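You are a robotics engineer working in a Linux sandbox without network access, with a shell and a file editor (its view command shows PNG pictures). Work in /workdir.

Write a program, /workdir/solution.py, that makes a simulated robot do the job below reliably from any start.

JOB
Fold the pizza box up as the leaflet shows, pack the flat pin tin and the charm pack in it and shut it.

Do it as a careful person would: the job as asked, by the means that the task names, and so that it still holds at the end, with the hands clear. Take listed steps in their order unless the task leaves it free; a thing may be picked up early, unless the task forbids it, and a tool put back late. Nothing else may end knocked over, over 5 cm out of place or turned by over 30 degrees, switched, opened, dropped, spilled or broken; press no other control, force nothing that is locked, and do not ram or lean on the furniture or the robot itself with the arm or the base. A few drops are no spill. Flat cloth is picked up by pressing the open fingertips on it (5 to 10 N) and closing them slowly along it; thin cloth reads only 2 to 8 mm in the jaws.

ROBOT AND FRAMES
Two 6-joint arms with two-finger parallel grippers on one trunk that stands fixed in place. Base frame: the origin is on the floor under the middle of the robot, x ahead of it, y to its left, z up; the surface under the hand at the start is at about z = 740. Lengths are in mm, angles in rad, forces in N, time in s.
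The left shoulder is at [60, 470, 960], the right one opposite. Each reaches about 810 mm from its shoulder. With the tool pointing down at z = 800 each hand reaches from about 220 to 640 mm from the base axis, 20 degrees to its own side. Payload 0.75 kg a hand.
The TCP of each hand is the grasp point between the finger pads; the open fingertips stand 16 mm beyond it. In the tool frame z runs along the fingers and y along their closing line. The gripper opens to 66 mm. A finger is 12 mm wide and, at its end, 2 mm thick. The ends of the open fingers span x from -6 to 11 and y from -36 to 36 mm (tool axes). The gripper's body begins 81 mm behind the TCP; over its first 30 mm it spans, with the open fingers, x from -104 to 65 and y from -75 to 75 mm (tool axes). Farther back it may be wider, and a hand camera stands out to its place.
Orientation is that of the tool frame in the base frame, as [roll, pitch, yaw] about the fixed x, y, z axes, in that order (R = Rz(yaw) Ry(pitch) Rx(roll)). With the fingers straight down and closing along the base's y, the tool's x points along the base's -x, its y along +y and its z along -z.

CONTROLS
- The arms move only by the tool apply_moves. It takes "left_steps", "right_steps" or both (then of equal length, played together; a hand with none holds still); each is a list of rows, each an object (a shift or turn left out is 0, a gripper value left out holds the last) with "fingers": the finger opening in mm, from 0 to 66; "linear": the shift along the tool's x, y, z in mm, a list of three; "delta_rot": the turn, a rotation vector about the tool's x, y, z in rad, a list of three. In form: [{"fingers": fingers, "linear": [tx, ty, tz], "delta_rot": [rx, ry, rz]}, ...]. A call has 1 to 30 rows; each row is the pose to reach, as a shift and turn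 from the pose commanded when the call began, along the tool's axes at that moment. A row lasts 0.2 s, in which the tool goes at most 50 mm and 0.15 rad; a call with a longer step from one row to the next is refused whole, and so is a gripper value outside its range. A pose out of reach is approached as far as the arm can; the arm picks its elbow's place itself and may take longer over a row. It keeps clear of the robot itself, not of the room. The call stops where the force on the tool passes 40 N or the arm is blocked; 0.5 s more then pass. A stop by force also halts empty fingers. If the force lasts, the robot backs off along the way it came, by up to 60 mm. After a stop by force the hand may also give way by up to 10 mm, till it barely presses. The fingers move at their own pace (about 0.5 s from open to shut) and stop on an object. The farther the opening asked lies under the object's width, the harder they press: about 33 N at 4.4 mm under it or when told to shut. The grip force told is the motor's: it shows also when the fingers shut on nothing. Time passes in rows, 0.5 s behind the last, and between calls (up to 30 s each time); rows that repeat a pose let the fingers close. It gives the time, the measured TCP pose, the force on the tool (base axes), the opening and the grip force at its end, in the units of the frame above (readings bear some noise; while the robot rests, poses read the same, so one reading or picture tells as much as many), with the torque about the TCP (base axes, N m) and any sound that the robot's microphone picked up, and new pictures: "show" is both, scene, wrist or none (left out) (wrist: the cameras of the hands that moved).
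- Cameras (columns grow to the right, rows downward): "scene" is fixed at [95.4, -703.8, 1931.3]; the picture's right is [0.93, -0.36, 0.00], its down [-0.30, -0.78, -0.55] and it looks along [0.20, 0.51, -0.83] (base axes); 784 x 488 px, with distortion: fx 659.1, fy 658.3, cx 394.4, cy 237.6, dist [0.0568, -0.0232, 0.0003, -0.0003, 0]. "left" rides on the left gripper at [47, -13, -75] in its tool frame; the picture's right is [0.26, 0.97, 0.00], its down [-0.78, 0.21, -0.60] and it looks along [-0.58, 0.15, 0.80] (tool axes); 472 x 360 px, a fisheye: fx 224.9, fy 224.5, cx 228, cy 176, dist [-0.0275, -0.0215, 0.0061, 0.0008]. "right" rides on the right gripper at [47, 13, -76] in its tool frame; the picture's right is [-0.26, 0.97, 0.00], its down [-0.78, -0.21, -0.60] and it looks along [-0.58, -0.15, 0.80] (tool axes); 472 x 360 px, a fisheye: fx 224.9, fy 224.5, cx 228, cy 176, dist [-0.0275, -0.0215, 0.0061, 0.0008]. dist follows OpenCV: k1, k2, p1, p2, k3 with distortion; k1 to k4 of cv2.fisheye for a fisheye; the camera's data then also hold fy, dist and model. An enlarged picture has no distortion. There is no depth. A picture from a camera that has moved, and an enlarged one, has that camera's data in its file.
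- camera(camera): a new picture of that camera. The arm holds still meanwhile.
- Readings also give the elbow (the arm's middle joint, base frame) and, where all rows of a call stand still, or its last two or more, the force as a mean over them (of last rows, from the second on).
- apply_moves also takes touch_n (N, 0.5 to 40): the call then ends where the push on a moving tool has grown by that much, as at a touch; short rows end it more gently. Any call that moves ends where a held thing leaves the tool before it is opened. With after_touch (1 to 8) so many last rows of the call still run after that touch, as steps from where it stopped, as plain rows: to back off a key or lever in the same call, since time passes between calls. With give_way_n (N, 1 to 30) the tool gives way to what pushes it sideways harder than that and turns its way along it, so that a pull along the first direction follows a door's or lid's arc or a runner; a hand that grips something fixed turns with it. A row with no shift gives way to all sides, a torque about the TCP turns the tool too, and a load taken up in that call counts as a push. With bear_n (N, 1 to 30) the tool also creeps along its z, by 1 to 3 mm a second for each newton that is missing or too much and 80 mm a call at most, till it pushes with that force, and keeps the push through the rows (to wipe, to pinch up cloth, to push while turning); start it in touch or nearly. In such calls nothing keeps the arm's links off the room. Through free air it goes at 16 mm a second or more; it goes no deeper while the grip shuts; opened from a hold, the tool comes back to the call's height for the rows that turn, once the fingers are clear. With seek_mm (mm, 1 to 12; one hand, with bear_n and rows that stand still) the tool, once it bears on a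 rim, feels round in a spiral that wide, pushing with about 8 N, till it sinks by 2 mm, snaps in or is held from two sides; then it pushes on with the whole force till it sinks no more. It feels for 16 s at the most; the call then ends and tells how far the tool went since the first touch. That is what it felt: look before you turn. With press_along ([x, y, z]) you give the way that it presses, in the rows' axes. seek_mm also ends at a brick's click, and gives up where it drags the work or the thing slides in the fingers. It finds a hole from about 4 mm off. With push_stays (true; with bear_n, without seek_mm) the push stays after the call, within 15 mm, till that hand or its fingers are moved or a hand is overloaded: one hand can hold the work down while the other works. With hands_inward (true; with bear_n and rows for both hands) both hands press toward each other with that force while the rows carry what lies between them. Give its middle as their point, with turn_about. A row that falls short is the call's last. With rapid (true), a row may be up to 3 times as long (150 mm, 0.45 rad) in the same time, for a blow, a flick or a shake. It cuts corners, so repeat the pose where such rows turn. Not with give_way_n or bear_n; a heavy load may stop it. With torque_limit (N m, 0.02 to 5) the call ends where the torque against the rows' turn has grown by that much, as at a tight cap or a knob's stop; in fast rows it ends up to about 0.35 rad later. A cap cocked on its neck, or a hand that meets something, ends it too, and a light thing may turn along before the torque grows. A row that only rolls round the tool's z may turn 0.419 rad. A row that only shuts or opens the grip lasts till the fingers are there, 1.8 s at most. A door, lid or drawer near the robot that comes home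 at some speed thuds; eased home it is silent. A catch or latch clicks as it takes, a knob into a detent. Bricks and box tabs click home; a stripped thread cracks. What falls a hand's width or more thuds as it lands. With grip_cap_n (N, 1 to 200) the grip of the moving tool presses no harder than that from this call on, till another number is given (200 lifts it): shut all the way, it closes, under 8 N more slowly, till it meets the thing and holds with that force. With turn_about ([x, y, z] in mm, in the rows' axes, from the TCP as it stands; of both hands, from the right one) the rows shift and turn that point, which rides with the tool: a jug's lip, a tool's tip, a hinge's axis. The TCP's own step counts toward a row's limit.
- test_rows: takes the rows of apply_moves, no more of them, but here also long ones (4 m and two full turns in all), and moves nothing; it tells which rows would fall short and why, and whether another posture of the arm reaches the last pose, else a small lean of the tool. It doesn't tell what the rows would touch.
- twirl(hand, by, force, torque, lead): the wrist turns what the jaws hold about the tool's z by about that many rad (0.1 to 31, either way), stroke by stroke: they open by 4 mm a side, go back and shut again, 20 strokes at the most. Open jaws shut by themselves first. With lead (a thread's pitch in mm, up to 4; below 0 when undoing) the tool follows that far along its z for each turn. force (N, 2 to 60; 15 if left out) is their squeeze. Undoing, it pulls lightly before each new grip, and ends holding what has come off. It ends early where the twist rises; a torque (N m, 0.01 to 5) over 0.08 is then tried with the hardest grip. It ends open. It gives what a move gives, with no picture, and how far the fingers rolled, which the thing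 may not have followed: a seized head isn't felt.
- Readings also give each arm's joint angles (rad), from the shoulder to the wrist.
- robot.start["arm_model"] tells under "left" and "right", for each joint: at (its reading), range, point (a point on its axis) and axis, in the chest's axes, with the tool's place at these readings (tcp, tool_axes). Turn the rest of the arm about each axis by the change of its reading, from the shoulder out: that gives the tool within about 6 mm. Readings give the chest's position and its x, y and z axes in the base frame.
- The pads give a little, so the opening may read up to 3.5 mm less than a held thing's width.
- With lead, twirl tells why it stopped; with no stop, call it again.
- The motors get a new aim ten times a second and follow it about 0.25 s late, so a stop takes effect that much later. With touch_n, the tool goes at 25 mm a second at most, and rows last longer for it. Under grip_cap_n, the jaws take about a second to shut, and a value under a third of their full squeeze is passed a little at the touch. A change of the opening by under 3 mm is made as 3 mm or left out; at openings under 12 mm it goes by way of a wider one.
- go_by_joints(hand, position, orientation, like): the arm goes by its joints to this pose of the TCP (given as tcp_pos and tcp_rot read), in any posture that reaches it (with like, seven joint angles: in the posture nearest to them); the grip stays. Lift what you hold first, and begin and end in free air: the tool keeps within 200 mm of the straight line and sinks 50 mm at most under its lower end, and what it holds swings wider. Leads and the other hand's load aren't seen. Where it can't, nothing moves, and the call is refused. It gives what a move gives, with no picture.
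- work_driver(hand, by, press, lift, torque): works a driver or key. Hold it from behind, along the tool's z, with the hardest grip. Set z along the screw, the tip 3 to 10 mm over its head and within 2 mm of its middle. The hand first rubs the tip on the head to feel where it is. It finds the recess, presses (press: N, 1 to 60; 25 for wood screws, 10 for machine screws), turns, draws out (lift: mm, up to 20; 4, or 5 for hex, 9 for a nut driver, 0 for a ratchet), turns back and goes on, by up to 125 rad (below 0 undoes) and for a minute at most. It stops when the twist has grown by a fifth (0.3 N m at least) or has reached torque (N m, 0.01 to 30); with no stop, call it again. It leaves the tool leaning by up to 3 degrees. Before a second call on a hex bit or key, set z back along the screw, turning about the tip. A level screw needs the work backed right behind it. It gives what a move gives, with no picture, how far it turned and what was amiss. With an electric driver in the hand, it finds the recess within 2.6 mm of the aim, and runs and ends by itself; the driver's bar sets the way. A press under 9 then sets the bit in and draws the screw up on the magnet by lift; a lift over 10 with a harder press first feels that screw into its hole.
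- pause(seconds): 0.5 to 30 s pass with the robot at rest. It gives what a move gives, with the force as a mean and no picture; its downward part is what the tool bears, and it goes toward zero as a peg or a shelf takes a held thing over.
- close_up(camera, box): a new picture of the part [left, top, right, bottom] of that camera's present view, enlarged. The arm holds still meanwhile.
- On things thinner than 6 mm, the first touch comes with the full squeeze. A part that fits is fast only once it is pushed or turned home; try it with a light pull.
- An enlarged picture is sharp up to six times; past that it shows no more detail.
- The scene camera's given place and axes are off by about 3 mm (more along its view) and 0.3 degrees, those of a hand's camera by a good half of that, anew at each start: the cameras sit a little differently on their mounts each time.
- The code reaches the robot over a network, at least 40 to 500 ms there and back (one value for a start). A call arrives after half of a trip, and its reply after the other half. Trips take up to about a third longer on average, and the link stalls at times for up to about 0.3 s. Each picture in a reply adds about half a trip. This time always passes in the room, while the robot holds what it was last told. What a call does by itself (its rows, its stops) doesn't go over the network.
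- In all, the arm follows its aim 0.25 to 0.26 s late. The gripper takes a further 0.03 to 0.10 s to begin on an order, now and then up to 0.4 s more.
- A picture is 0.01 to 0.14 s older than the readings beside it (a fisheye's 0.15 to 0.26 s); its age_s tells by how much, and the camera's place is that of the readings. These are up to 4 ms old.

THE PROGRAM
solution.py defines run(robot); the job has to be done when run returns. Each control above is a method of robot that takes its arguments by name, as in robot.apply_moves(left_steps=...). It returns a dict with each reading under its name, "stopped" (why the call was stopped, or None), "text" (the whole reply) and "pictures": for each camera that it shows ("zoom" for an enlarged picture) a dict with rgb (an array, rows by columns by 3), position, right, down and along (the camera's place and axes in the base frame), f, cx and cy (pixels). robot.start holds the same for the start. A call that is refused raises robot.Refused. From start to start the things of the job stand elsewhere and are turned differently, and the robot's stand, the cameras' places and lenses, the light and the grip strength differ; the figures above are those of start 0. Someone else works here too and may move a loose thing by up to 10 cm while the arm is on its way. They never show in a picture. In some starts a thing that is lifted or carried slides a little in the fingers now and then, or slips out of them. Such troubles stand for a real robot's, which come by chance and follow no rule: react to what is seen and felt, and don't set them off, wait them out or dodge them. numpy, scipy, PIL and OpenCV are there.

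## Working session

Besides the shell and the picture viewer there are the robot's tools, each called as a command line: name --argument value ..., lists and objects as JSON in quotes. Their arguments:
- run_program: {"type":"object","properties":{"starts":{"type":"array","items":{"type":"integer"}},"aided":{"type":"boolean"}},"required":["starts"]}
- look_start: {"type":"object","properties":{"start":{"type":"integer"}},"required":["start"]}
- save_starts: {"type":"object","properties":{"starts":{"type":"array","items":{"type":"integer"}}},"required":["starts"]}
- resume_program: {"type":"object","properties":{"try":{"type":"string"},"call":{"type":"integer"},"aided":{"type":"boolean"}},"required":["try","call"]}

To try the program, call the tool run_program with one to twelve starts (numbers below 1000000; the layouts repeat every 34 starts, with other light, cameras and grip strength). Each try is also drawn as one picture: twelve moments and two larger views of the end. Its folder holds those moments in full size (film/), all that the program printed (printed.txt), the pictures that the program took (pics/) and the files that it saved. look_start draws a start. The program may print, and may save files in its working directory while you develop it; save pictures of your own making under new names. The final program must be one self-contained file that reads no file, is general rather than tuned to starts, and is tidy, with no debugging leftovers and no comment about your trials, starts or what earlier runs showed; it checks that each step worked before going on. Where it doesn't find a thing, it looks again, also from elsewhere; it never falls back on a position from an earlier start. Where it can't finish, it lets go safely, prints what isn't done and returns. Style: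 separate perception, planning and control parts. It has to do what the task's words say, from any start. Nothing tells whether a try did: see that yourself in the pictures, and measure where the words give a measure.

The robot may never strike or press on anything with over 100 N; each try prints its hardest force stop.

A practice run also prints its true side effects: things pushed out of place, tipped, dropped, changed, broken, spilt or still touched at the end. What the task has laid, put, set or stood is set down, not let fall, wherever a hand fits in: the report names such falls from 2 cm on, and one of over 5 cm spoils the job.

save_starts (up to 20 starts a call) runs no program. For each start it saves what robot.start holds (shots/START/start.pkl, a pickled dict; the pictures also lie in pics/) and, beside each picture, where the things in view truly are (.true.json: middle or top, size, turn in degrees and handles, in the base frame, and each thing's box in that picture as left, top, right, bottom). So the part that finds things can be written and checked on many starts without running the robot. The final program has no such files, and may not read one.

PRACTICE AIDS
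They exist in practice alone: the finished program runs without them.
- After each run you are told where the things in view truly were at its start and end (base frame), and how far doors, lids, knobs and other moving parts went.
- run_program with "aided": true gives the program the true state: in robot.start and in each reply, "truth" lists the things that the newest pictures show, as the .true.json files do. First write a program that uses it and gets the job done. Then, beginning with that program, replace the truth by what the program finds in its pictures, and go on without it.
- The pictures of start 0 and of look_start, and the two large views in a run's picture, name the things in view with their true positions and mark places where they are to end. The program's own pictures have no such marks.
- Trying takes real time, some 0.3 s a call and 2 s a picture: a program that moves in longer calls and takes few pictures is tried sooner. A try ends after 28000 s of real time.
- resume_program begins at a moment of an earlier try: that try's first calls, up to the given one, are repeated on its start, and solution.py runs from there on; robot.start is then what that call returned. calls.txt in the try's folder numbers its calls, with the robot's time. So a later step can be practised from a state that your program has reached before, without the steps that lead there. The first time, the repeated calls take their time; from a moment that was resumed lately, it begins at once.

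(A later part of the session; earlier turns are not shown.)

```bash
cd /workdir && ls && wc -l src/*.py && sed -n 1,330p src/d_plan.py
```

```text
__pycache__
cam.py
dev
fin.sh
lg.sh
m0.png
mk.sh
model0.py
mont.py
mx.sh
old
pics
rl.sh
runs
rx.sh
seg.sh
shots
sm.sh
solution.py
src
st.py
start0
  184 src/a_geom.py
  486 src/b_see.py
  227 src/c_ctl.py
  823 src/d_plan.py
 1720 total


# ======================================================================== planning

class Unfinished(Exception):
    """A step of the job could not be done."""


class Stance:
    """A way to hold a hand. The jaws close along `outward`, and the hand leans (degrees) `toward` its camera's side.

    edge: the place on the finger's end that does the work, along the tool's x.
    """

    def __init__(self, outward, toward, lean, edge=10.):
        self.outward, self.toward, self.lean, self.edge = outward, toward, rad(lean), edge

    def step(self, at, tilt=0., opening=66., finger=1, **more):
        """Puts the end of the outer pad (1), the inner one (-1) or their middle (0) at a place; tilts the top outward."""
        c, s = np.cos(rad(tilt)), np.sin(rad(tilt))
        R = frame(-(self.outward * s + Z * c) * np.cos(self.lean) - self.toward * np.sin(self.lean), self.outward * c - Z * s)
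        flip = np.sign(R[:, 0] @ self.toward)
        point = vec(self.edge, finger * flip * opening / 2, FINGER_END)
        return Step(np.asarray(at, float), R * (flip, flip, 1), point=point, **{'fingers': opening, **more})


class Crease:
    """A crease that lies on the table, at one place along it, and the width of the card beyond it (or inward of it)."""
    WIDTHS = {'side': 49.5, 'wing': 40.7, 'front wall': 103.6, 'lid': 223.2}

    def __init__(self, name, along, inward=False):
        self.name, self.out, self.width = name, BOX.out[name], self.WIDTHS[name.rstrip('+-')]
        self.origin = BOX.pivot[name] + np.abs(np.cross(self.out, Z)) * along
        if inward:
            self.out, self.width = -self.out, self.width + 2 * self.origin @ self.out

    def radial(self, fold):
        return self.out * np.cos(rad(fold)) + Z * np.sin(rad(fold))

    def normal(self, fold):
        return self.radial(fold + 90)

    def at(self, fold, inset=0., height=0.):
        """A point of the folded card, inset from its edge and above its outer face."""
        return self.origin + (self.width - inset) * self.radial(fold) + (height - BOX.THICK / 2) * self.normal(fold)


def sided(name, s):
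    return name + ('+' if s > 0 else '-')


def rest_after(fold):
    """The angle to which a crease springs back from a fold."""
    return max(.6 * (fold - 12), min(fold, 10))


def first_in_reach(arm, plans):
    """The first of these plans, each some lists of steps, that the arm reaches; at need, with a straight wrist."""
    awkward = []
    for plan in plans:
        if arm.reaches(sum(plan, [])):
            return plan
        awkward.append(plan)
    for plan in awkward:
        if arm.reaches(sum(plan, []), wrist_bend=0):
            return plan
    raise Stopped('no posture reaches the place')


class Moves:
    """The single manoeuvres. Most come to a place above their work, look there, work, withdraw and look again."""
    NO_PUSH = np.zeros(3)
    BEFORE, BEHIND = Stance(Y, -X, 3, 7), Stance(-Y, -X, 3, 7)
    LOOKOUTS = [(430, 290), (330, 220), (490, 200), (520, 400), (330, 430), (400, 120), (300, 60)]

    def __init__(self, robot):
        self.world = World()
        self.rig = Rig(robot, self.world)
        self.left, self.right = self.rig.arms
        self.move, self.things = self.rig.move, {}
        self.creases = ()  # those that are being worked on, and may stand at any angle after a stop

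    def picture(self, arm):
        view = self.rig.picture(arm.name)
        self.world.hide_fingers(arm.name, view, arm.opening)
        return view

    def sight(self, arm):
        view = self.picture(arm)
        return arm.name, arm.q, view

    def look(self, *sights, **doubts):
        """Follows the box in the hands' pictures, and gives the match."""
        self.world.loosen_box(1, .4)
        self.world.loosen_folds(.7)
        return self.world.follow_box(sights, **doubts)

    def stand_back(self, arm, x=0., back=25., height=135.):
        """Takes a hand to where its camera has a wide view of the work."""
        y = np.clip(arm.aim()[0][1] + back * arm.toward[1], -330, 270)
        self.rig.go(arm, Stance(X, arm.toward, 12).step((x, y, height), finger=0))

    def review(self, arm, expected, spread=4.):
        """Looks at what a manoeuvre has done, and again from elsewhere if the first of the expected folds is not confirmed."""
        world, holder, made, sights = self.world, self.other(arm), list(expected)[:1], []
        world.loosen_box(*((2, 2, holder.aim()[0]) if holder.push.any() else (3, 1.2)))
        world.loosen_folds(1.3)
        before = world.state()
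        for place in (None, (-45, 30, 150), (35, 30, 175)):
            if place:
                world.restore(before)
                self.stand_back(arm, *place)
            sights.insert(0, self.sight(arm))
            match = self.look(*sights, expected=expected, spread=spread, doubted=made if place else ())
            if match.confirms(*made):
                return
        if not match.confirms() and match.share() < Match.GOOD - .05:
            raise Stopped('the box does not look as it should')

    def searches(self):
        """Seeks the box all over the table with one camera after the other, and tells each time whether it was seen."""
        for aside in (False, True):
            if aside:
                self.look_out(self.right, 420, -420)
            for arm in (None, self.right, self.left):
                view = self.picture(arm) if arm else self.rig.picture('scene')
                pose = self.world.camera(arm.name, arm.q) if arm else (view.position, view.axes)
                place = find_box(view, pose, self.world.folds(), self.world.box()[0])
                if place is not None:
                    self.world.set_box(place, (15, 3) if arm else (7, 1.5))
                yield place is not None

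    def look_out(self, arm, x, y):
        """Takes a hand high over a place of the base frame."""
        self.rig.go(arm, Stance(X, arm.toward, 0).step(self.world.into_box(vec(x, y, TABLE + 200), np.eye(3))[0], finger=0))

    def spot(self):
        """Notes and gives the things that the left hand's camera sees."""
        seen = find_things(self.picture(self.left), self.world.camera('left', self.left.q))
        self.things.update(seen)
        return seen

    def find(self, *things, from_here=True):
        """Looks for things from where the left hand is, and then from one lookout after the other."""
        for place in [None] * from_here + self.LOOKOUTS:
            if place:
                self.look_out(self.left, *place)
            seen = self.spot()
            things = [thing for thing in things if thing not in seen]
            if not things:
                return
        raise Unfinished(f'find the {things[0].name}')

    def fold(self, name):
        return self.world.folds()[name]

    def other(self, arm):
        return self.right if arm is self.left else self.left

    def approach(self, arm, step):
        other = self.other(arm)
        if not other.push.any() and norm(other.aim()[0] - step.at) < 220:
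            self.park(other)
        self.rig.go(arm, step)
        if 0 < self.look(self.sight(arm)).share() < Match.CHANCE and not other.push.any():
            raise Stopped('the box is not where it was')

    def feel(self, arm, height):
        self.world.feel(arm.name, arm.q, arm.point, TABLE + height)

    def lid_is_up(self):
        return self.fold('back wall') + self.fold('lid') > 29

    def park(self, arm):
        y = 270 if arm is self.left else -395 if self.lid_is_up() or arm.aim()[0][1] < -350 else -270
        step = Stance(X, arm.toward, 15).step((-20, y, 150), finger=0)
        if norm(arm.aim()[0] - step.at) > 30:
            self.rig.go(arm, step)
        if arm.lost:
            self.rig.sync(arm)

    def back_out(self, arm):
        """Opens a hand a little and, if it is in under the lid, draws it out."""
        self.move(arm, Step(push=self.NO_PUSH, fingers=min(66, arm.opening + 8), wait=2))
        at, R = arm.aim()
        if arm is self.right and R[1, 2] > .3 and abs(R[0, 0]) > .8:
            self.move(arm, Step(at + vec(0, -25, 6), pace=8), Step(vec(at[0], min(at[1] - 25, -385), at[2] + 15), pace=20))

    def hold(self, arm, x, y, lean=35., force=26., opening=66.):
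        """Holds the card down with both fingertips."""
        def plan(more):
            step = Stance(X, arm.toward, lean + more).step((x, y, BOX.THICK), 0, opening, 0, pace=4)
            return [step.moved(75 * Z)], [step.moved(10 * Z, 20), step, Step(push=-force * Z)]
        if arm.push.any() and norm(arm.aim()[0][:2] - (x, y)) < 10:
            return
        above, down = first_in_reach(arm, map(plan, (0, 5, 10, 15)))
        self.approach(arm, *above)
        self.move(arm, *down)
        self.feel(arm, BOX.THICK)

    def release(self, arm, expected):
        """Lifts the hand that has held the card, and looks with it."""
        self.move(arm, Step(push=self.NO_PUSH), Step(arm.aim()[0] + 25 * Z, pace=5), Step(arm.aim()[0] + 90 * Z, pace=25))
        self.review(arm, expected, 1.5)

    def drag(self, x, y):
        """Slides the flat blank under the fingertips, so that its middle comes to this place of the base frame."""
        arm = self.right
        [[step]] = first_in_reach(arm, ([[Stance(X, -Y, 0, 5).step((0, at, BOX.THICK), finger=0, pace=4)]] for at in (-62, -200)))
        self.park(self.left)
        self.approach(arm, step.moved(75 * Z))
        at, R = self.world.into_box(vec(x, y, TABLE) + step.at, step.R)
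        self.move(arm, step.moved(10 * Z, 20), step, Step(push=-15 * Z))
        self.feel(arm, BOX.THICK)
        self.move(arm, Step(push=-15 * Z + 6 * unit(at - step.at)), Step(at, R, pace=10, wait=1), Step(push=self.NO_PUSH),
                  Step(at + 15 * Z, pace=8), Step(at + 110 * Z))
        self.world.set_box(vec(x, y, rotvec(self.world.box()[1])[2]), (7, 1.5))
        self.review(arm, {})

    def on_wall(self, arm, wall, lean):
        """The step that puts the jaws round a standing side wall."""
        return Stance(wall.out, arm.toward, lean, 5).step(wall.at(self.fold(wall.name), 24, 1.5), 5, 36, 0, pace=8)

    def take_wall(self, arm, wall, lean):
        self.approach(arm, self.on_wall(arm, wall, lean).moved(80 * Z))
        step = self.on_wall(arm, wall, lean)
        self.move(arm, step.moved(35 * Z, 15), step, Step(fingers=0, wait=4), grip_cap_n=200)
        if not 1.2 < arm.opening < 6:
            raise Stopped('the jaws missed the card')
        return step

    def tow(self, x, y):
        """Leads the box by a standing side wall, till it lies straight with its middle at this place of the base frame."""
        def arrival(step):
            return Step(*self.world.into_box(vec(x, y, TABLE + 1) + step.at, step.R), pace=10, wait=1)
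        ways = [(arm, Crease(side, 30 * arm.toward[1]), lean) for arm in self.rig.arms[::1 if self.lid_is_up() else -1]
                for side in ('side-', 'side+') if self.fold(side) > 60 for lean in (20, 35, 5, 50)]
        ways = [way for way in ways if way[0].reaches([self.on_wall(*way), arrival(self.on_wall(*way))])]
        if not ways:
            raise Stopped('no posture reaches the box')
        arm = ways[0][0]
        self.park(self.other(arm))
        end = arrival(self.take_wall(*ways[0]))
        self.move(arm, end, Step(fingers=36, wait=3), Step(end.at + 35 * Z, pace=15), Step(end.at + 90 * Z))
        self.world.set_box(vec(x, y, 0), (5, 2))
        self.stand_back(arm)
        self.review(arm, {})

    def lift_edge(self, arm, crease, toward, top, grip):
        """Presses a pad against the edge of flat card, lifts it by friction and tells whether it kept it. The other hand holds."""
        holder, rest = self.other(arm), rest_after(top) - crease.width / 20
        held = holder.push

        def plan(lean):
            def step(fold, inset, force=0., **more):
                push = force * (250 / crease.width * crease.normal(fold) - grip * crease.radial(fold))
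                return Stance(crease.out, toward, lean).step(crease.at(fold, inset, .3), max(7 - .8 * fold, -6), 50,
                                                             **{'push': push, 'pace': 8, **more})
            down = [step(0, -7).moved(70 * Z), step(0, -7).moved(10 * Z, 15), step(0, -7, pace=4), Step(push=-8 * Z, wait=1)]
            bite = [Step(push=-3 * Z), step(0, 0, push=-3 * Z - 6 * crease.out, pace=3), step(0, 1, push=-3 * Z - grip * crease.out, wait=2)]
            up = [step(a, 1, 1) for a in top * np.linspace(0, 1, 24) ** 2]
            back = [step(a, 1, .6, pace=15) for a in np.linspace(top, rest, 8)] + [step(rest, -10), step(rest, -25).moved(60 * Z, 15)]
            return down, bite, up, back
        self.approach(arm, first_in_reach(arm, map(plan, range(8, 50, 8)))[0][0])
        down, bite, up, back = first_in_reach(arm, map(plan, range(8, 50, 8)))
        self.move(arm, *down[1:], grip_cap_n=200)
        self.feel(arm, .3)
        self.rig.play({arm: bite, holder: [Step(push=held + .45 * grip * crease.out)]})
        if arm.miss() @ crease.out < -7:
            raise Stopped('the finger slid over the edge of the card')
        self.move(arm, *up[:20])
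        kept = arm.miss() @ crease.radial(.7 * top) > -4
        self.move(arm, *up[20:])
        self.rig.play({arm: back, holder: [Step(push=held)]})
        return kept

    def tip_base(self, wall, lean, crease, top=48.):
        """Takes a standing wall by its faces and tips the base up about the crease of a panel that is held down."""
        arm, upright = self.right, self.take_wall(self.right, wall, lean)

        def step(fold):
            R = turn(np.cross(Z, BOX.out[crease]) * rad(fold))
            return Step(BOX.pivot[crease] + R @ (upright.at - BOX.pivot[crease]), R @ upright.R, pace=14)
        self.move(arm, *map(step, np.r_[np.linspace(0, top, 13), top, np.linspace(top, 3, 12)]))
        self.move(arm, Step(fingers=36, wait=3), step(3).moved(70 * Z, 15))

    def sweep(self, arm, crease, target, most=28., beyond=0.):
        """Pushes a panel that stands off the table over to an angle, with a pad on its outer face."""
        def plan(tilt0, lean):
            start, stance = self.fold(crease.name), Stance(crease.out, arm.toward if crease.out[0] else -X, lean)
            below = min(12, crease.at(start)[2] - 1.5 - max(0, 3 - tilt0))

            def step(fold, off=0., force=1., **more):
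                tilt = np.interp(fold, (45, 90), (tilt0, 0))
                if fold < 90 - tilt:
                    at = crease.at(fold) - np.interp(fold, (start + 20, start + 50), (below, 12)) * crease.radial(90 - tilt)
                else:
                    at = crease.at(fold, np.interp(fold, (100, 135), (12, 7)))
                push = crease.normal(max(fold, 72)) * force * np.interp(fold, (20, 60, 90, 135, 165), (8, 6, 7, 11, 16))
                return stance.step(at + off, tilt, push=push, **more)
            come = [step(start, 12 * crease.out + 70 * Z, 0), step(start, 9 * crease.out + 6 * Z, 0, pace=15),
                    step(start, 5 * crease.out, 0, pace=5)]
            over = [step(a, pace=7) for a in np.linspace(start, target, int(abs(target - start) / 7) + 2)] + [Step(wait=1)]
            back = [step(a, force=0, pace=10) for a in np.linspace(target, 78, int((target - 78) / 10) + 2)]
            return come, over, back + [back[-1].moved(8 * crease.out + 65 * Z, 20)]

        def best():
            return first_in_reach(arm, (plan(*p) for p in ((13, 15), (13, 20), (10, 25), (5, 30), (0, 30), (0, 38), (0, 45), (0, 52))))
        self.approach(arm, best()[0][0])
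        come, over, back = best()
        self.move(arm, *come, *over)
        missed = most > 0 and arm.miss() @ unit(arm.push) > 6
        self.rig.insist(arm, most, beyond)
        self.move(arm, *back)
        self.stand_back(arm)
        if missed:
            # Nothing pushed back, so the panel is not up, whatever a picture may suggest.
            self.review(arm, {crease.name: self.fold(crease.name)})
            self.world.set_folds({crease.name: min(self.fold(crease.name), 65)}, 6)
        else:
            splayed = {ear: -17 for ear, side in BOX.parent.items() if side == crease.name and self.fold(ear) < 10}
            self.review(arm, {crease.name: max(rest_after(target + beyond), min(target - 5, 86)), **splayed})

    def turn_ear(self, arm, s, end, target=167.):
        """Turns an ear of a raised side in, well past its place, with a finger that stands upright behind it."""
        side, ear = sided('side', s), sided('front ear' if end > 0 else 'back ear', s)

        def plan(lean, tilt0):
            start, stance = self.fold(ear), Stance(s * X, end * Y, lean, 0)
```

```bash
cd /workdir && sed -n 330,830p src/d_plan.py
```

```text
            def step(fold, wall=82., **more):
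                at = BOX.place(ear, vec(s * 104, end * 131.5, 0), {side: wall, ear: fold})[0]
                at = np.maximum(at - s * X * np.interp(fold, (85, 100), (0, 2.4)), (-np.inf, -np.inf, 13))
                return stance.step(at, np.interp(fold, (50, 100, 150), (tilt0, 0, -12)), np.interp(fold, (95, 125), (66, 0)), **more)
            over = [step(start - 28, pace=15)] + [step(a, pace=8) for a in np.linspace(start - 15, target, 20)] + [Step(wait=1)]
            back = [step(a, 77, pace=12) for a in np.linspace(target, rest_after(target) - 15, 8)]
            return [over[0].moved(70 * Z + s * 22 * X)], over, back + [back[-1].moved(80 * Z + end * 30 * Y, 20)]

        def best():
            return first_in_reach(arm, (plan(*p) for p in ((30, 16), (24, 16), (18, 16), (30, 10), (35, 6), (40, 3), (45, 0), (52, 0))))
        self.approach(arm, best()[0][0])
        _, over, back = best()
        self.move(arm, *over, grip_cap_n=25)
        if norm(arm.miss()) > 12:
            raise Stopped('the finger did not get round with the ear')
        self.move(arm, *back)
        self.stand_back(arm, back=0)
        self.review(arm, {ear: 87, side: 74})

    def on_strip(self, wall, top, inner, lever, clear=16., force=0., most_tilt=33., entry=-10., pace=7.):
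        """The step that puts the inner fingertip under the end of the front strip or, once that is steep, on its outer face.

        lever: its distance from the last crease; clear: the room between the front wall and the outer finger.
        """
        slope, folds = wall + top + inner, dict(zip(BOX.STRIP, (wall, top, inner)))
        x = np.interp(slope, (30, 75), (entry, -10))
        at, R = BOX.place('inner wall', vec(x, 152.5 + lever if slope > 77 else 200, -1.2), folds)
        at += vec(0, 1.2, 0) if slope > 77 else vec(0, -1.3, -11)
        at[2] = max(at[2], 4)
        outer = BOX.place('front wall', vec(0, 130 if slope > 120 else 149, 0), folds)[0]
        span = max(outer[1] + np.interp(slope, (85, 105), (2, clear)) - at[1], 0)
        tilt = np.clip(deg(np.arctan2(at[2] - 34, span)), 0, most_tilt) if slope > 120 else 35
        way = R @ Z + Y * np.interp(slope, (110, 140), (0, .5))
        way[1] = min(way[1], 0)
        return Stance(Y, -X, max(28 - .57 * tilt, 3), 8).step(at, tilt, min(span / np.cos(rad(tilt)), 66), -1, push=force * way, pace=pace)

    def raise_strip(self, entry):
        """Gets a finger under the end of the straight front strip and stands it up."""
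        def first():
            return self.on_strip(*map(self.fold, BOX.STRIP), 36, entry=entry)
        self.approach(self.left, first().moved(20 * Y + 60 * Z))
        wall, top, inner = map(self.fold, BOX.STRIP)
        self.move(self.left, first().moved(14 * Y, 15), first().moved(5 * Y, 10),
                  *[self.on_strip(a, top + 6, inner + 6, 36, entry=entry, pace=8) for a in np.linspace(wall, 90, 18)], grip_cap_n=200)

    def raise_hook(self, *key):
        """Stands the front wall up when the strip is bent already, with one fingertip under the bend and one over it."""
        step = self.on_strip(*key)
        self.approach(self.left, step.moved(vec(0, 90, 50)))
        self.move(self.left, step.moved(vec(0, 85, -4), 15), step.moved(vec(0, 50, -10), 10), step.moved(vec(0, 20, -10), 7),
                  Step(step.at + vec(0, 9, -4), push=-6 * Y, pace=6), Step(step.at, push=-9 * Y, pace=5), grip_cap_n=200)

    def roll_over(self, entry):
        """Stands the front wall up and rolls the rest of the strip over the ears.

        The wall has to stay just short of upright till its top lies on the ears, or the inner wall comes down on them.
        After that the outer finger keeps clear till the end, as a strip that is pinched half way down jams.
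        """
        def follow(*keys):
            self.move(self.left, *[self.on_strip(*key) for a, b in zip(keys, keys[1:]) for key in np.linspace(a, b, 6)[1:]], Step(wait=6))
            if norm(self.left.miss()) > 15:
                raise Stopped('the strip did not roll over')
        wall, top, inner = map(self.fold, BOX.STRIP)
        if wall + top + inner < 80:
            keys = [(90, top + 6, inner + 6, 36, 16, 4, 33), (90, top / 2 + 40, inner + 10, 20, 14, 9, 33),
                    (87, 70, inner + 10, 20, 6, 11, 33), (87, 95, inner + 10, 19, 3, 15, 33)]
            self.raise_strip(entry)
        else:
            # The pictures tell little more than the sum of these two folds.
            inner = max(top + inner - 60, 0)
            keys = [(88, 50, 8, 20, 0, 4, 55), (90, 70, inner + 5, 18, -3, 9, 33), (90, 95, inner + 10, 18, -2, 15, 33)]
            self.raise_hook(*keys[0])
        follow(*keys)
        if self.left.miss()[2] > 4:
            raise Stopped('the top of the front wall did not come down on the ears')
        follow(keys[-1], (90, 95, inner / 2 + 35, 26, 16, 13, 33), (90, 92, 62, 35, 16, 11, 33), (90, 92, 64, 35, 3, 9, 33))

    def latch(self):
        """Squeezes the rolled wall low down till its tabs are over their slots, and rocks the grip to work them in."""
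        arm = self.left

        def step(tilt, thickness=10., **more):
            at = vec(-10, 98, 51) - 34 * vec(0, np.sin(rad(tilt)), np.cos(rad(tilt)))
            return Stance(Y, -X, 28 - .7 * tilt, 8).step(at, tilt, thickness - 34 * np.sin(rad(tilt)), pace=6, **more)
        self.park(self.right)
        for _ in range(3):
            self.move(arm, step(-15, 27), Step(fingers=0, wait=4), step(0, fingers=0, push=-4 * Z, wait=1), grip_cap_n=200)
            if arm.opening < 10.5:
                break
        self.move(arm, step(-20, fingers=0, push=-14 * Z, wait=2), Step(fingers=30, push=self.NO_PUSH, wait=2),
                  step(0, 66).moved(33 * Y, 8), step(0, 66).moved(33 * Y + 60 * Z, 15))
        self.park(arm)
        self.review(arm, {'front wall': 90, 'wall top': 78, 'inner wall': 101, 'side+': 89, 'side-': 89}, 1.5)

    def press_wall(self, x):
        """Presses the latched front wall home with the back of a finger, laid across it."""
        arm, step = self.left, self.BEFORE.step((x, 78, 52.5), 55, 0, pace=3)
        self.approach(arm, step.moved(60 * Z))
        self.move(arm, step.moved(8 * Z, 10), step, Step(push=-25 * Z, wait=2))
        self.move(arm, Step(push=self.NO_PUSH), step.moved(15 * Z, 8), step.moved(70 * Z))
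        self.review(arm, {'front wall': 90, 'wall top': 90, 'inner wall': 90}, 1.)

    def twist(self, name, point, heading, closing, lower_lid):
        """Takes a panel on the rim of the lifted lid by its faces and turns it up about its crease."""
        arm, target = self.right, 118.

        def step(fold, level=1., out=0., **more):
            folds = {'back wall': self.fold('back wall') * level, 'lid': self.fold('lid') * level, name: fold}
            at, R = BOX.place(name, point - out * heading, folds)
            return Step(at, R @ frame(heading, closing), point=vec(5, 0, FINGER_END), **more)

        def level(fold):
            return np.interp(fold, (20, 100), (1, 0)) if lower_lid else 1
        self.rig.go(arm, step(self.fold(name), out=80, fingers=40))
        start, rest = self.fold(name), rest_after(target) - 4
        self.move(arm, step(start, out=45, pace=15), step(start, pace=8), Step(fingers=0, wait=4), grip_cap_n=200)
        if not 1.2 < arm.opening < 5:
            raise Stopped('the jaws missed the card')
        self.creases += (name,)
        self.move(arm, *[step(a, level(a), pace=16) for a in np.linspace(start, target, 18)], Step(wait=1))
        self.move(arm, *[step(a, level(target), pace=18) for a in np.linspace(target, rest, 8)], Step(fingers=24, wait=2),
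                  step(rest, level(target), 45, pace=10), step(rest, level(target), 90))
        self.stand_back(arm)
        self.review(arm, {name: rest, 'lid': 6 if lower_lid else self.fold('lid') - 2})

    def under_lid(self, wall, lid, reach, off=1.5, ahead=0., up=0., pace=8.):
        """The step that puts the shut fingers under the lid, that far from its crease."""
        at, R = BOX.place('lid', vec(0, -146 - reach, -off), {'back wall': wall, 'lid': lid})
        at[2] = max(at[2], 2.6)
        tilt = min(np.interp(at[2], (2, 20, 45, 60), (49, 57, 66, 70)), np.interp(wall + lid, (110, 180), (70, 25)))
        return self.BEHIND.step(at, tilt, 0, push=ahead * Y + up * R @ Z, pace=pace)

    def lift_lid(self, wall, lid, share):
        """Lifts the lid by its end till the hand fits under it, and slides down to its root. The back wall takes a share of the turn."""
        start, steep = wall + lid, max(wall + lid, 67)

        def folds(slope):
            return vec(wall, lid) + vec(share, 1 - share) * (slope - start)
        return ([self.under_lid(*folds(a), np.interp(a, (15, 45, 65), (176, 165, 140)), ahead=np.interp(a, (10, 35), (3, 1)), pace=10)
                 for a in np.r_[2:21:1.5, 24:67:4] if a > start]
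                + [self.under_lid(*folds(steep), reach, up=100 / reach, pace=10) for reach in (110, 80, 60, 45, 32)]), folds(steep)

    def raise_lid(self):
        """Gets under the lid's end, lifts it and stands the back wall up by the lid's root."""
        arm, step = self.right, self.under_lid
        self.approach(arm, step(0, 0, 250, -100))
        self.move(arm, step(0, 0, 235, -14, pace=15), step(0, 0, 228, -5, pace=4), step(0, 0, 222, pace=4),
                  step(0, 0, 182, pace=5), step(0, 0, 176, ahead=4, pace=3))
        self.move(arm, *self.lift_lid(0, 0, 0)[0],
                  *[step(a, np.interp(a, (0, 20, 45, 72), (67, 58, 48, 41)), 32, up=4, pace=5) for a in np.linspace(0, 70, 13)])
        self.move(arm, step(50, 35, 32), step(25, 30, 40, 15), step(25, 30, 70, 40, pace=15), step(25, 30, 150, 110, pace=20))
        self.release(self.left, {'back wall': 24, 'lid': 18})

    @staticmethod
    def on_lid(wall, lid, reach, off=0.):
        return BOX.place('lid', vec(0, -146 - reach, -off), {'back wall': wall, 'lid': lid})[0]

    def straddle(self, upper, lower, ahead, down=0., pace=4.):
        """The step that puts one fingertip on the back wall and the other one on the lid."""
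        span = upper - lower
        return self.BEHIND.step(lower, deg(np.arctan2(span[2], span[1])), min(norm(span), 66), push=ahead * Y - down * Z, pace=pace)

    def pitch_lid(self, gape, ahead, down, span=66.):
        """The step in which the open fingers, with the lower one where it is on the back wall, keep the lid that far from shut."""
        lower, reaches = vec(0, -98, np.clip(self.right.pose()[0][2], 26, 46)), (25, 45, 70)
        reach = np.interp(span, [norm(self.on_lid(90, 90 - gape, r) - lower) for r in reaches], reaches)
        return self.straddle(self.on_lid(90, 90 - gape, reach), lower, ahead, down)

    def felt_gape(self):
        """How far the lid is from shut, by the upper finger that lies on it."""
        lower, R = self.right.pose()
        span = lower - 2 * self.right.point[1] * R[:, 1] - self.on_lid(90, 70, 0)
        return deg(np.arctan2(span[2], span[1]))

    def on_flap(self, gape, flap, tilt, off=0., inward=0., down=0., pace=4.):
        """The step that puts a pad on the outside of the flap."""
        at, R = BOX.place('flap', vec(0, -357.7, -off), {'back wall': 90, 'lid': 90 - gape, 'flap': flap})
        return self.BEFORE.step(at, tilt, 50, push=inward * R @ Z - down * Z, pace=pace)

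    def lower_lid(self):
        """Against a finger before the front wall, stands the back wall up and brings the wings down into the box."""
        left, right, stop = self.left, self.right, self.BEFORE.step((0, 100, 38), 58, 0, pace=4)
        self.approach(left, stop.moved(vec(0, 50, 70)))
        self.move(left, stop.moved(12 * Y, 15), stop)
        wall, lid = self.fold('back wall'), self.fold('lid')
        below, (lift, lifted), rise = self.under_lid(wall, lid, 165, 20, pace=15), self.lift_lid(wall, lid, .5), []
        self.rig.go(right, below.moved(-70 * Y))
        self.move(right, below, *lift)
        for a, b in np.linspace(lifted, (90, 42), 12):
            upper, tilt = self.on_lid(a, b, 32, 1.5), rad(np.interp(a, (75, 90), (66, 63)))
            lower = upper - np.interp(a, (40, 65), (.01, 50)) * vec(0, np.cos(tilt), np.sin(tilt))
            rise.append(self.straddle(upper, lower, np.interp(a, (30, 90), (2, 6)), pace=5))
        self.rig.play({right: rise, left: [Step(wait=4), Step(push=-2 * Y, wait=3), Step(push=-5 * Y)]})
        if max(norm(left.miss()), norm(right.miss())) > 9:
            raise Stopped('the back wall did not stand up')
        self.move(right, *[self.pitch_lid(gape, 7, 2, span) for gape, span in np.linspace((46, 53), (38, 66), 4)])
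        self.move(right, *[self.pitch_lid(gape, 7, 3) for gape in (34, 30, 25)])
        self.rig.play({left: [Step(push=self.NO_PUSH), stop.moved(vec(0, 50, 7), 15), stop.moved(vec(0, 60, 125), 20)],
                       right: [self.pitch_lid(20, 1, 3)]})
        if abs(self.felt_gape() - 20) > 8:
            raise Stopped('the lid did not come down')
        self.world.set_folds({'back wall': 90, 'lid': 90 - self.felt_gape()}, 1.4)
        self.review(left, {})

    def tuck_flap(self):
        """Bends the flap in, brings it down behind the front wall and presses the lid home."""
        left, right, bent = self.left, self.right, 108
        gape, flap = 180 - self.fold('back wall') - self.fold('lid'), self.fold('flap')
        self.move(left, self.on_flap(gape, flap, 35, 40, pace=15), self.on_flap(gape, flap, 35, 10, pace=10), self.on_flap(gape, flap, 35))
        for fold, tilt, force in np.linspace((flap, 35, 2), (bent, 50, 6), 6)[1:]:
            self.rig.play({left: [self.on_flap(gape, fold, tilt, inward=force)], right: [self.pitch_lid(20, force, 2)]})
        for a, fold, tilt in np.linspace((gape, bent, 48), (9.5, bent - 4, 42), 5)[1:]:
            self.rig.play({left: [self.on_flap(a, fold, tilt, inward=6, down=1)], right: [self.pitch_lid(a, 6, 4)]})
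        at = left.aim()[0]
        self.rig.play({left: [Step(at + vec(0, 8, 1), push=self.NO_PUSH, pace=2), Step(at + vec(0, 15, 6), pace=5)],
                       right: [self.pitch_lid(8, 2, 5)]})
        press = self.BEFORE.step((0, 70, 53), 8, 0, push=-3 * Z, pace=3, wait=2)
        self.move(left, self.BEFORE.step((0, 110, 125), 40, 0, pace=15), press.moved(55 * Z, 15), press.moved(30 * Z, 8), press)
        self.rig.insist(left, 12)
        at = right.aim()[0]
        self.move(right, Step(push=self.NO_PUSH), Step(at + vec(0, -8, 20), pace=5), Step(at + vec(0, -80, 120), pace=15))
        self.move(left, Step(push=self.NO_PUSH), press.moved(10 * Z, 3), press.moved(vec(0, 40, 90)))
        self.stand_back(left, back=0, height=150)
        self.review(left, {'back wall': 50, 'lid': 54} if self.spot() else {'back wall': 89, 'lid': 91, 'flap': 87})

    def pack(self, thing, x):
        """Takes a thing by its long sides and sets it down in the box."""
        arm, width = self.left, thing.width

        def plan(top, toward, lean):
            take = Stance(np.cross(toward, Z), toward, lean, 5).step((*top[:2], 11), finger=0, pace=5)
            leave = Stance(X, Y, lean, 5).step((x, 0, BOX.THICK + 3), opening=0, finger=0, pace=4)
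            return ([take.moved(75 * Z), take.moved(22 * Z, 15), take.moved(7 * Z, 5), take.moved(-7 * Z, 4)],
                    [leave.moved(63 * Z, 25), leave.moved(10 * Z, 12), leave])

        def best():
            top, axes = self.world.into_box(*self.things[thing])
            home = self.world.into_box(arm.chain.shoulder, axes)[0] - top
            ways = sorted((axes @ rot_z(k * np.pi / 2) @ X for k in thing.quarters), key=lambda way: -way @ home)
            return first_in_reach(arm, (plan(top, way, lean) for lean in (25, 20, 30, 15, 10, 35, 0, 42) for way in ways[:3]))
        for tries in range(4):
            if not tries or norm(arm.aim()[0] - best()[0][0].at) > 15:
                self.rig.go(arm, best()[0][0])
                self.find(thing)
        come, carry = best()
        # It feels for what the thing lies on: the board, or the table.
        for steps, highest in ((come[:-1], 23.5), (come[-1:], 16)):
            self.move(arm, *steps, Step(wait=1))
            if arm.pose()[0][2] > highest:
                raise Stopped(f'a finger came down on the {thing.name}')
        at = vec(*come[-1].at[:2], 12 if arm.pose()[0][2] > 6.5 else 5)
        self.move(arm, Step(at, push=self.NO_PUSH, pace=5, wait=1), Step(fingers=0, wait=5), grip_cap_n=15)
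        if abs(arm.opening - width) > 6:
            raise Stopped(f'the jaws missed the {thing.name}')
        self.move(arm, Step(at + 20 * Z, pace=10), Step(at + 55 * Z, pace=20), *carry, carrying=True)
        at = carry[-1].at
        self.move(arm, Step(fingers=min(66, width + 8), wait=3), Step(at + 20 * Z, pace=8), Step(at + 70 * Z),
                  Step(vec(0, 45, 125), fingers=66))
        self.review(arm, {})
        self.find(thing)


class Job(Moves):
    """The steps of the job in the leaflet's order. Each is checked, and tried again where it has not worked."""
    FOLDING_PLACE, CRAMPED_PLACE, PACKING_PLACE = vec(405, -105), vec(400, -116), vec(405, -45)

    def __init__(self, robot):
        super().__init__(robot)
        self.place = self.FOLDING_PLACE

    def attempt(self, what, done, action, tries=4):
        """Repeats an action till something is done, and tells whether it is."""
        for _ in range(tries):
            if done():
                break
            try:
                self.bring_box()
                action()
            except Stopped as stop:
                print(f'Trying again to {what}: {stop}')
                self.recover()
        return done()

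    def achieve(self, what, done, action):
        if not self.attempt(what, done, action):
            raise Unfinished(what)

    def let_go(self):
        for arm in (self.rig.last, self.other(self.rig.last)):
            for _ in range(3):
                try:
                    self.back_out(arm)
                    self.park(arm)
                    break
                except Stopped as stop:
                    print(f'Trying again to get the {arm.name} hand clear: {stop}')

    def recover(self):
        """Gets the hands clear and takes stock of the box."""
        arms = self.rig.last, self.other(self.rig.last)
        self.left.lost = self.right.lost = True
        self.let_go()
        self.world.loosen_box(5, 2)
        self.world.loosen_folds(3)
        if not (self.take_stock(arms) or any(seen and self.take_stock(arms) for seen in self.searches())):
            raise Unfinished('find the box')

    def take_stock(self, arms):
        return self.look(*map(self.sight, arms), doubted=self.creases).confirms()

    def calibrate(self):
        """Finds the blank, and learns from its pictures how each hand truly stands."""
        self.world.set_box(vec(*self.place, 0), (100, 30))
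        for arm in self.rig.arms:
            self.world.see_fingers(arm.name, View(self.rig.robot.start['pictures'][arm.name]), arm.opening)
            self.rig.sync(arm)
        if not any(self.searches()):
            raise Unfinished('find the blank')
        for arm in self.rig.arms:
            self.park(self.other(arm))
            s, away, seen = arm.toward[1], unit((self.world.box()[0] - arm.chain.shoulder) * (1, 1, 0)), 0
            for x, y, z, lean, roll in ((-60, 90, 130, 15, 0), (-40, 140, 70, 30, .8), (-20, 70, 60, 25, -.8),
                                        (0, 120, 160, 10, .4), (-70, 40, 90, 20, -.4), (20, 60, 100, 20, 1.2)):
                step = Stance(np.cross(Z, away), -away, lean, 5).step((x, s * y, z), finger=0)
                self.move(arm, Step(step.at, step.R @ rot_z(s * roll), point=step.point))
                arm.learn()
                seen += self.world.follow_box([self.sight(arm)]).confirms()
                if seen == 3:
                    break
            else:
                raise Unfinished('find the blank')

    def survey(self):
        self.find(*THINGS, from_here=False)

    def bring_box(self):
        """Slides the box to the working place, where both hands reach all of it."""
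        for _ in range(3):
            o, B = self.world.box()
            if max(norm((o[:2] - self.place) / (14, 9)), abs(B[1, 0]) / rad(5)) > (2.5 if self.lid_is_up() else 1):
                (self.tow if max(self.fold('side-'), self.fold('side+')) > 60 else self.drag)(*self.place)

    def room_at(self, x, y):
        """How far the things to pack are from this place of the base frame."""
        return min(norm(top[:2] - (x, y)) for top, _ in self.things.values())

    def fold_sides(self):
        """A side wall is too narrow to be lifted by its edge: it is held down, and the rest is lifted about its crease."""
        def crease_far():
            self.hold(self.right, 116, -10, 25, opening=24)
            if self.lift_edge(self.left, Crease('side+', 20, inward=True), Y, 48, 14):
                self.world.set_folds({'side+': 10}, 1)
            self.release(self.right, {})

        def crease_near():
            self.hold(self.left, -116, 10, 25, opening=24)
            self.tip_base(Crease('side+', -30), 22, 'side-')
            self.world.set_folds({'side-': 11}, 1)
            self.release(self.left, {})

        def turn_up(name, crease):
            self.achieve('crease the side walls', lambda: self.fold(name) > 5, crease)
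            self.bring_box()
            self.steady_front()
            self.creases = (name,)
            self.sweep(self.right, Crease(name, -30), 152, 30, 5)
            if self.fold(name) < 15:
                self.world.set_folds({name: 0}, 1)
        room = min(self.room_at(*self.FOLDING_PLACE + (x, 203)) for x in (-80, -40, 0, 40, 80))
        self.place = self.FOLDING_PLACE if room > 80 else self.CRAMPED_PLACE
        for name, crease in (('side+', crease_far), ('side-', crease_near)):
            self.attempt('fold the side walls up', lambda: self.fold(name) > 85, lambda: turn_up(name, crease), 3)
            self.achieve('fold the side walls up', lambda: self.fold(name) > 70, lambda: turn_up(name, crease))

    def fold_ears(self):
        def turn_in(s, end):
            if end < 0:
                self.steady_front()
            else:
                self.steady_back()
            self.turn_ear(self.left if end > 0 else self.right, s, end)
        for end, name in ((-1, 'back ear'), (1, 'front ear')):
            for s in (1, -1):
                self.creases = sided('side', s), sided(name, s)
                self.achieve('turn the ears in', lambda: self.fold(sided(name, s)) > 77, lambda: turn_in(s, end))

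    def steady_back(self):
        if not self.right.push.any():
            self.park(self.left)
        self.hold(self.right, 0, -66, 30, 26, 20)

    def steady_front(self):
        self.hold(self.left, 0, 105, 35, 26, 20)

    def fold_front(self):
        def set_side(name):
            self.steady_back()
            self.sweep(self.left, Crease(name, 60), 91, 0)

        def lifted():
            return 2 * self.fold('front wall') + self.fold('wall top') + self.fold('inner wall') > 12

        def lift():
            self.release(self.right, {})
            self.hold(self.left, 35, 134, 40, opening=40)
            self.tip_base(Crease('side-', -55), 32, 'front wall')
            self.release(self.left, {'front wall': 9, 'side-': 83})

        def roll():
            self.achieve('crease the front wall', lifted, lift)
            for name in ('side-', 'side+'):
                self.attempt('stand the side walls upright', lambda: self.fold(name) > 83, lambda: set_side(name), 2)
            self.steady_back()
            self.rig.clicks = 0
            self.roll_over(max((-10, -65, 45), key=lambda x: min(self.room_at(*self.place + (x, 225)), 90)))
            self.latch()

        def latched():
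            return self.fold('front wall') > 80 and self.fold('wall top') > 66
        self.creases, places, pressed = ('front wall',), (0, -45, 45) * 2, []

        def press():
            self.press_wall(places[len(pressed)])
            pressed.append(True)
        self.attempt('fold the front wall and latch it', lambda: latched() and pressed and self.rig.clicks >= 2,
                     lambda: press() if latched() else roll(), 6)
        if not latched():
            raise Unfinished('fold the front wall and latch it')
        self.world.fasten(dict.fromkeys(('front wall', 'wall top', 'inner wall', 'side-', 'side+', 'front ear-', 'front ear+'), 89.7))

    def fold_lid_rim(self):
        def lift():
            self.hold(self.left, 0, 15, 20, 26, 50)
            kept = self.lift_edge(self.right, Crease('lid', 0), -X, 70, 11)
            self.stand_back(self.right, height=150)
            self.review(self.right, {'lid': 21 * kept})

        def turn_up(name, *grasp):
            self.creases = ('lid',)
            self.achieve('lift the lid', lambda: self.fold('lid') + self.fold('back wall') > 13, lift)
            self.hold(self.left, 0, 15, 20, 26, 50)
            self.twist(name, *grasp)

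        def set_wing(name):
            self.creases = 'lid', name
            self.hold(self.left, 0, 15, 20, 26, 50)
            self.sweep(self.right, Crease(name, -250), 172)
        self.place = self.PACKING_PLACE
        for s in (-1, 1):
            name, grasp = sided('wing', s), (vec(s * 112, -284, 1.5), unit(vec(-s * .176, 1, 0)), -s * Z, False)
            self.achieve('fold the wings up', lambda: self.fold(name) > 40, lambda: turn_up(name, *grasp))
        self.achieve('fold the flap up', lambda: self.fold('flap') > 40,
                     lambda: turn_up('flap', vec(0, -342, 1.5), unit(vec(.14, 1, 0)), Z, True))
        for name in ('wing+', 'wing-'):
            self.attempt('fold the wings up', lambda: self.fold(name) > 88, lambda: set_wing(name), 3)
            self.achieve('fold the wings up', lambda: self.fold(name) > 80, lambda: set_wing(name))

    def fold_back(self):
        def stand_up():
            self.hold(self.left, 0, 42, 33, 22, 44)
            self.raise_lid()
        self.creases = ('back wall',)
        self.achieve('raise the back wall', lambda: self.fold('back wall') > 15, stand_up)

    def packed(self, thing):
        return np.abs(self.world.into_box(*self.things[thing])[0][:2]).max() < 52

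    def pack_things(self):
        for thing, x in zip(THINGS, (-38, 33)):
            self.achieve(f'pack the {thing.name}', lambda: self.packed(thing), lambda: self.pack(thing, x))

    def shut(self):
        def close():
            self.lower_lid()
            self.tuck_flap()
        self.achieve('shut the lid', lambda: self.fold('back wall') > 83 and self.fold('back wall') + self.fold('lid') > 174, close)


def run(robot):
    job = Job(robot)
    steps = [('find the blank', job.calibrate), ('find the things', job.survey), ('fold the side walls up', job.fold_sides),
             ('turn the ears in', job.fold_ears), ('fold the front wall and latch it', job.fold_front),
             ('fold the wings and the flap up', job.fold_lid_rim), ('raise the back wall', job.fold_back),
             ('pack the things', job.pack_things), ('shut the lid', job.shut)]
    try:
        while steps:
            steps[0][1]()
            steps.pop(0)
        print('The box is folded, packed and shut.')
    except (Unfinished, Stopped) as failure:
        print(f'Gave up at: {failure}. Not done: {", ".join(what for what, _ in steps)}.')
    finally:
        job.let_go()
```

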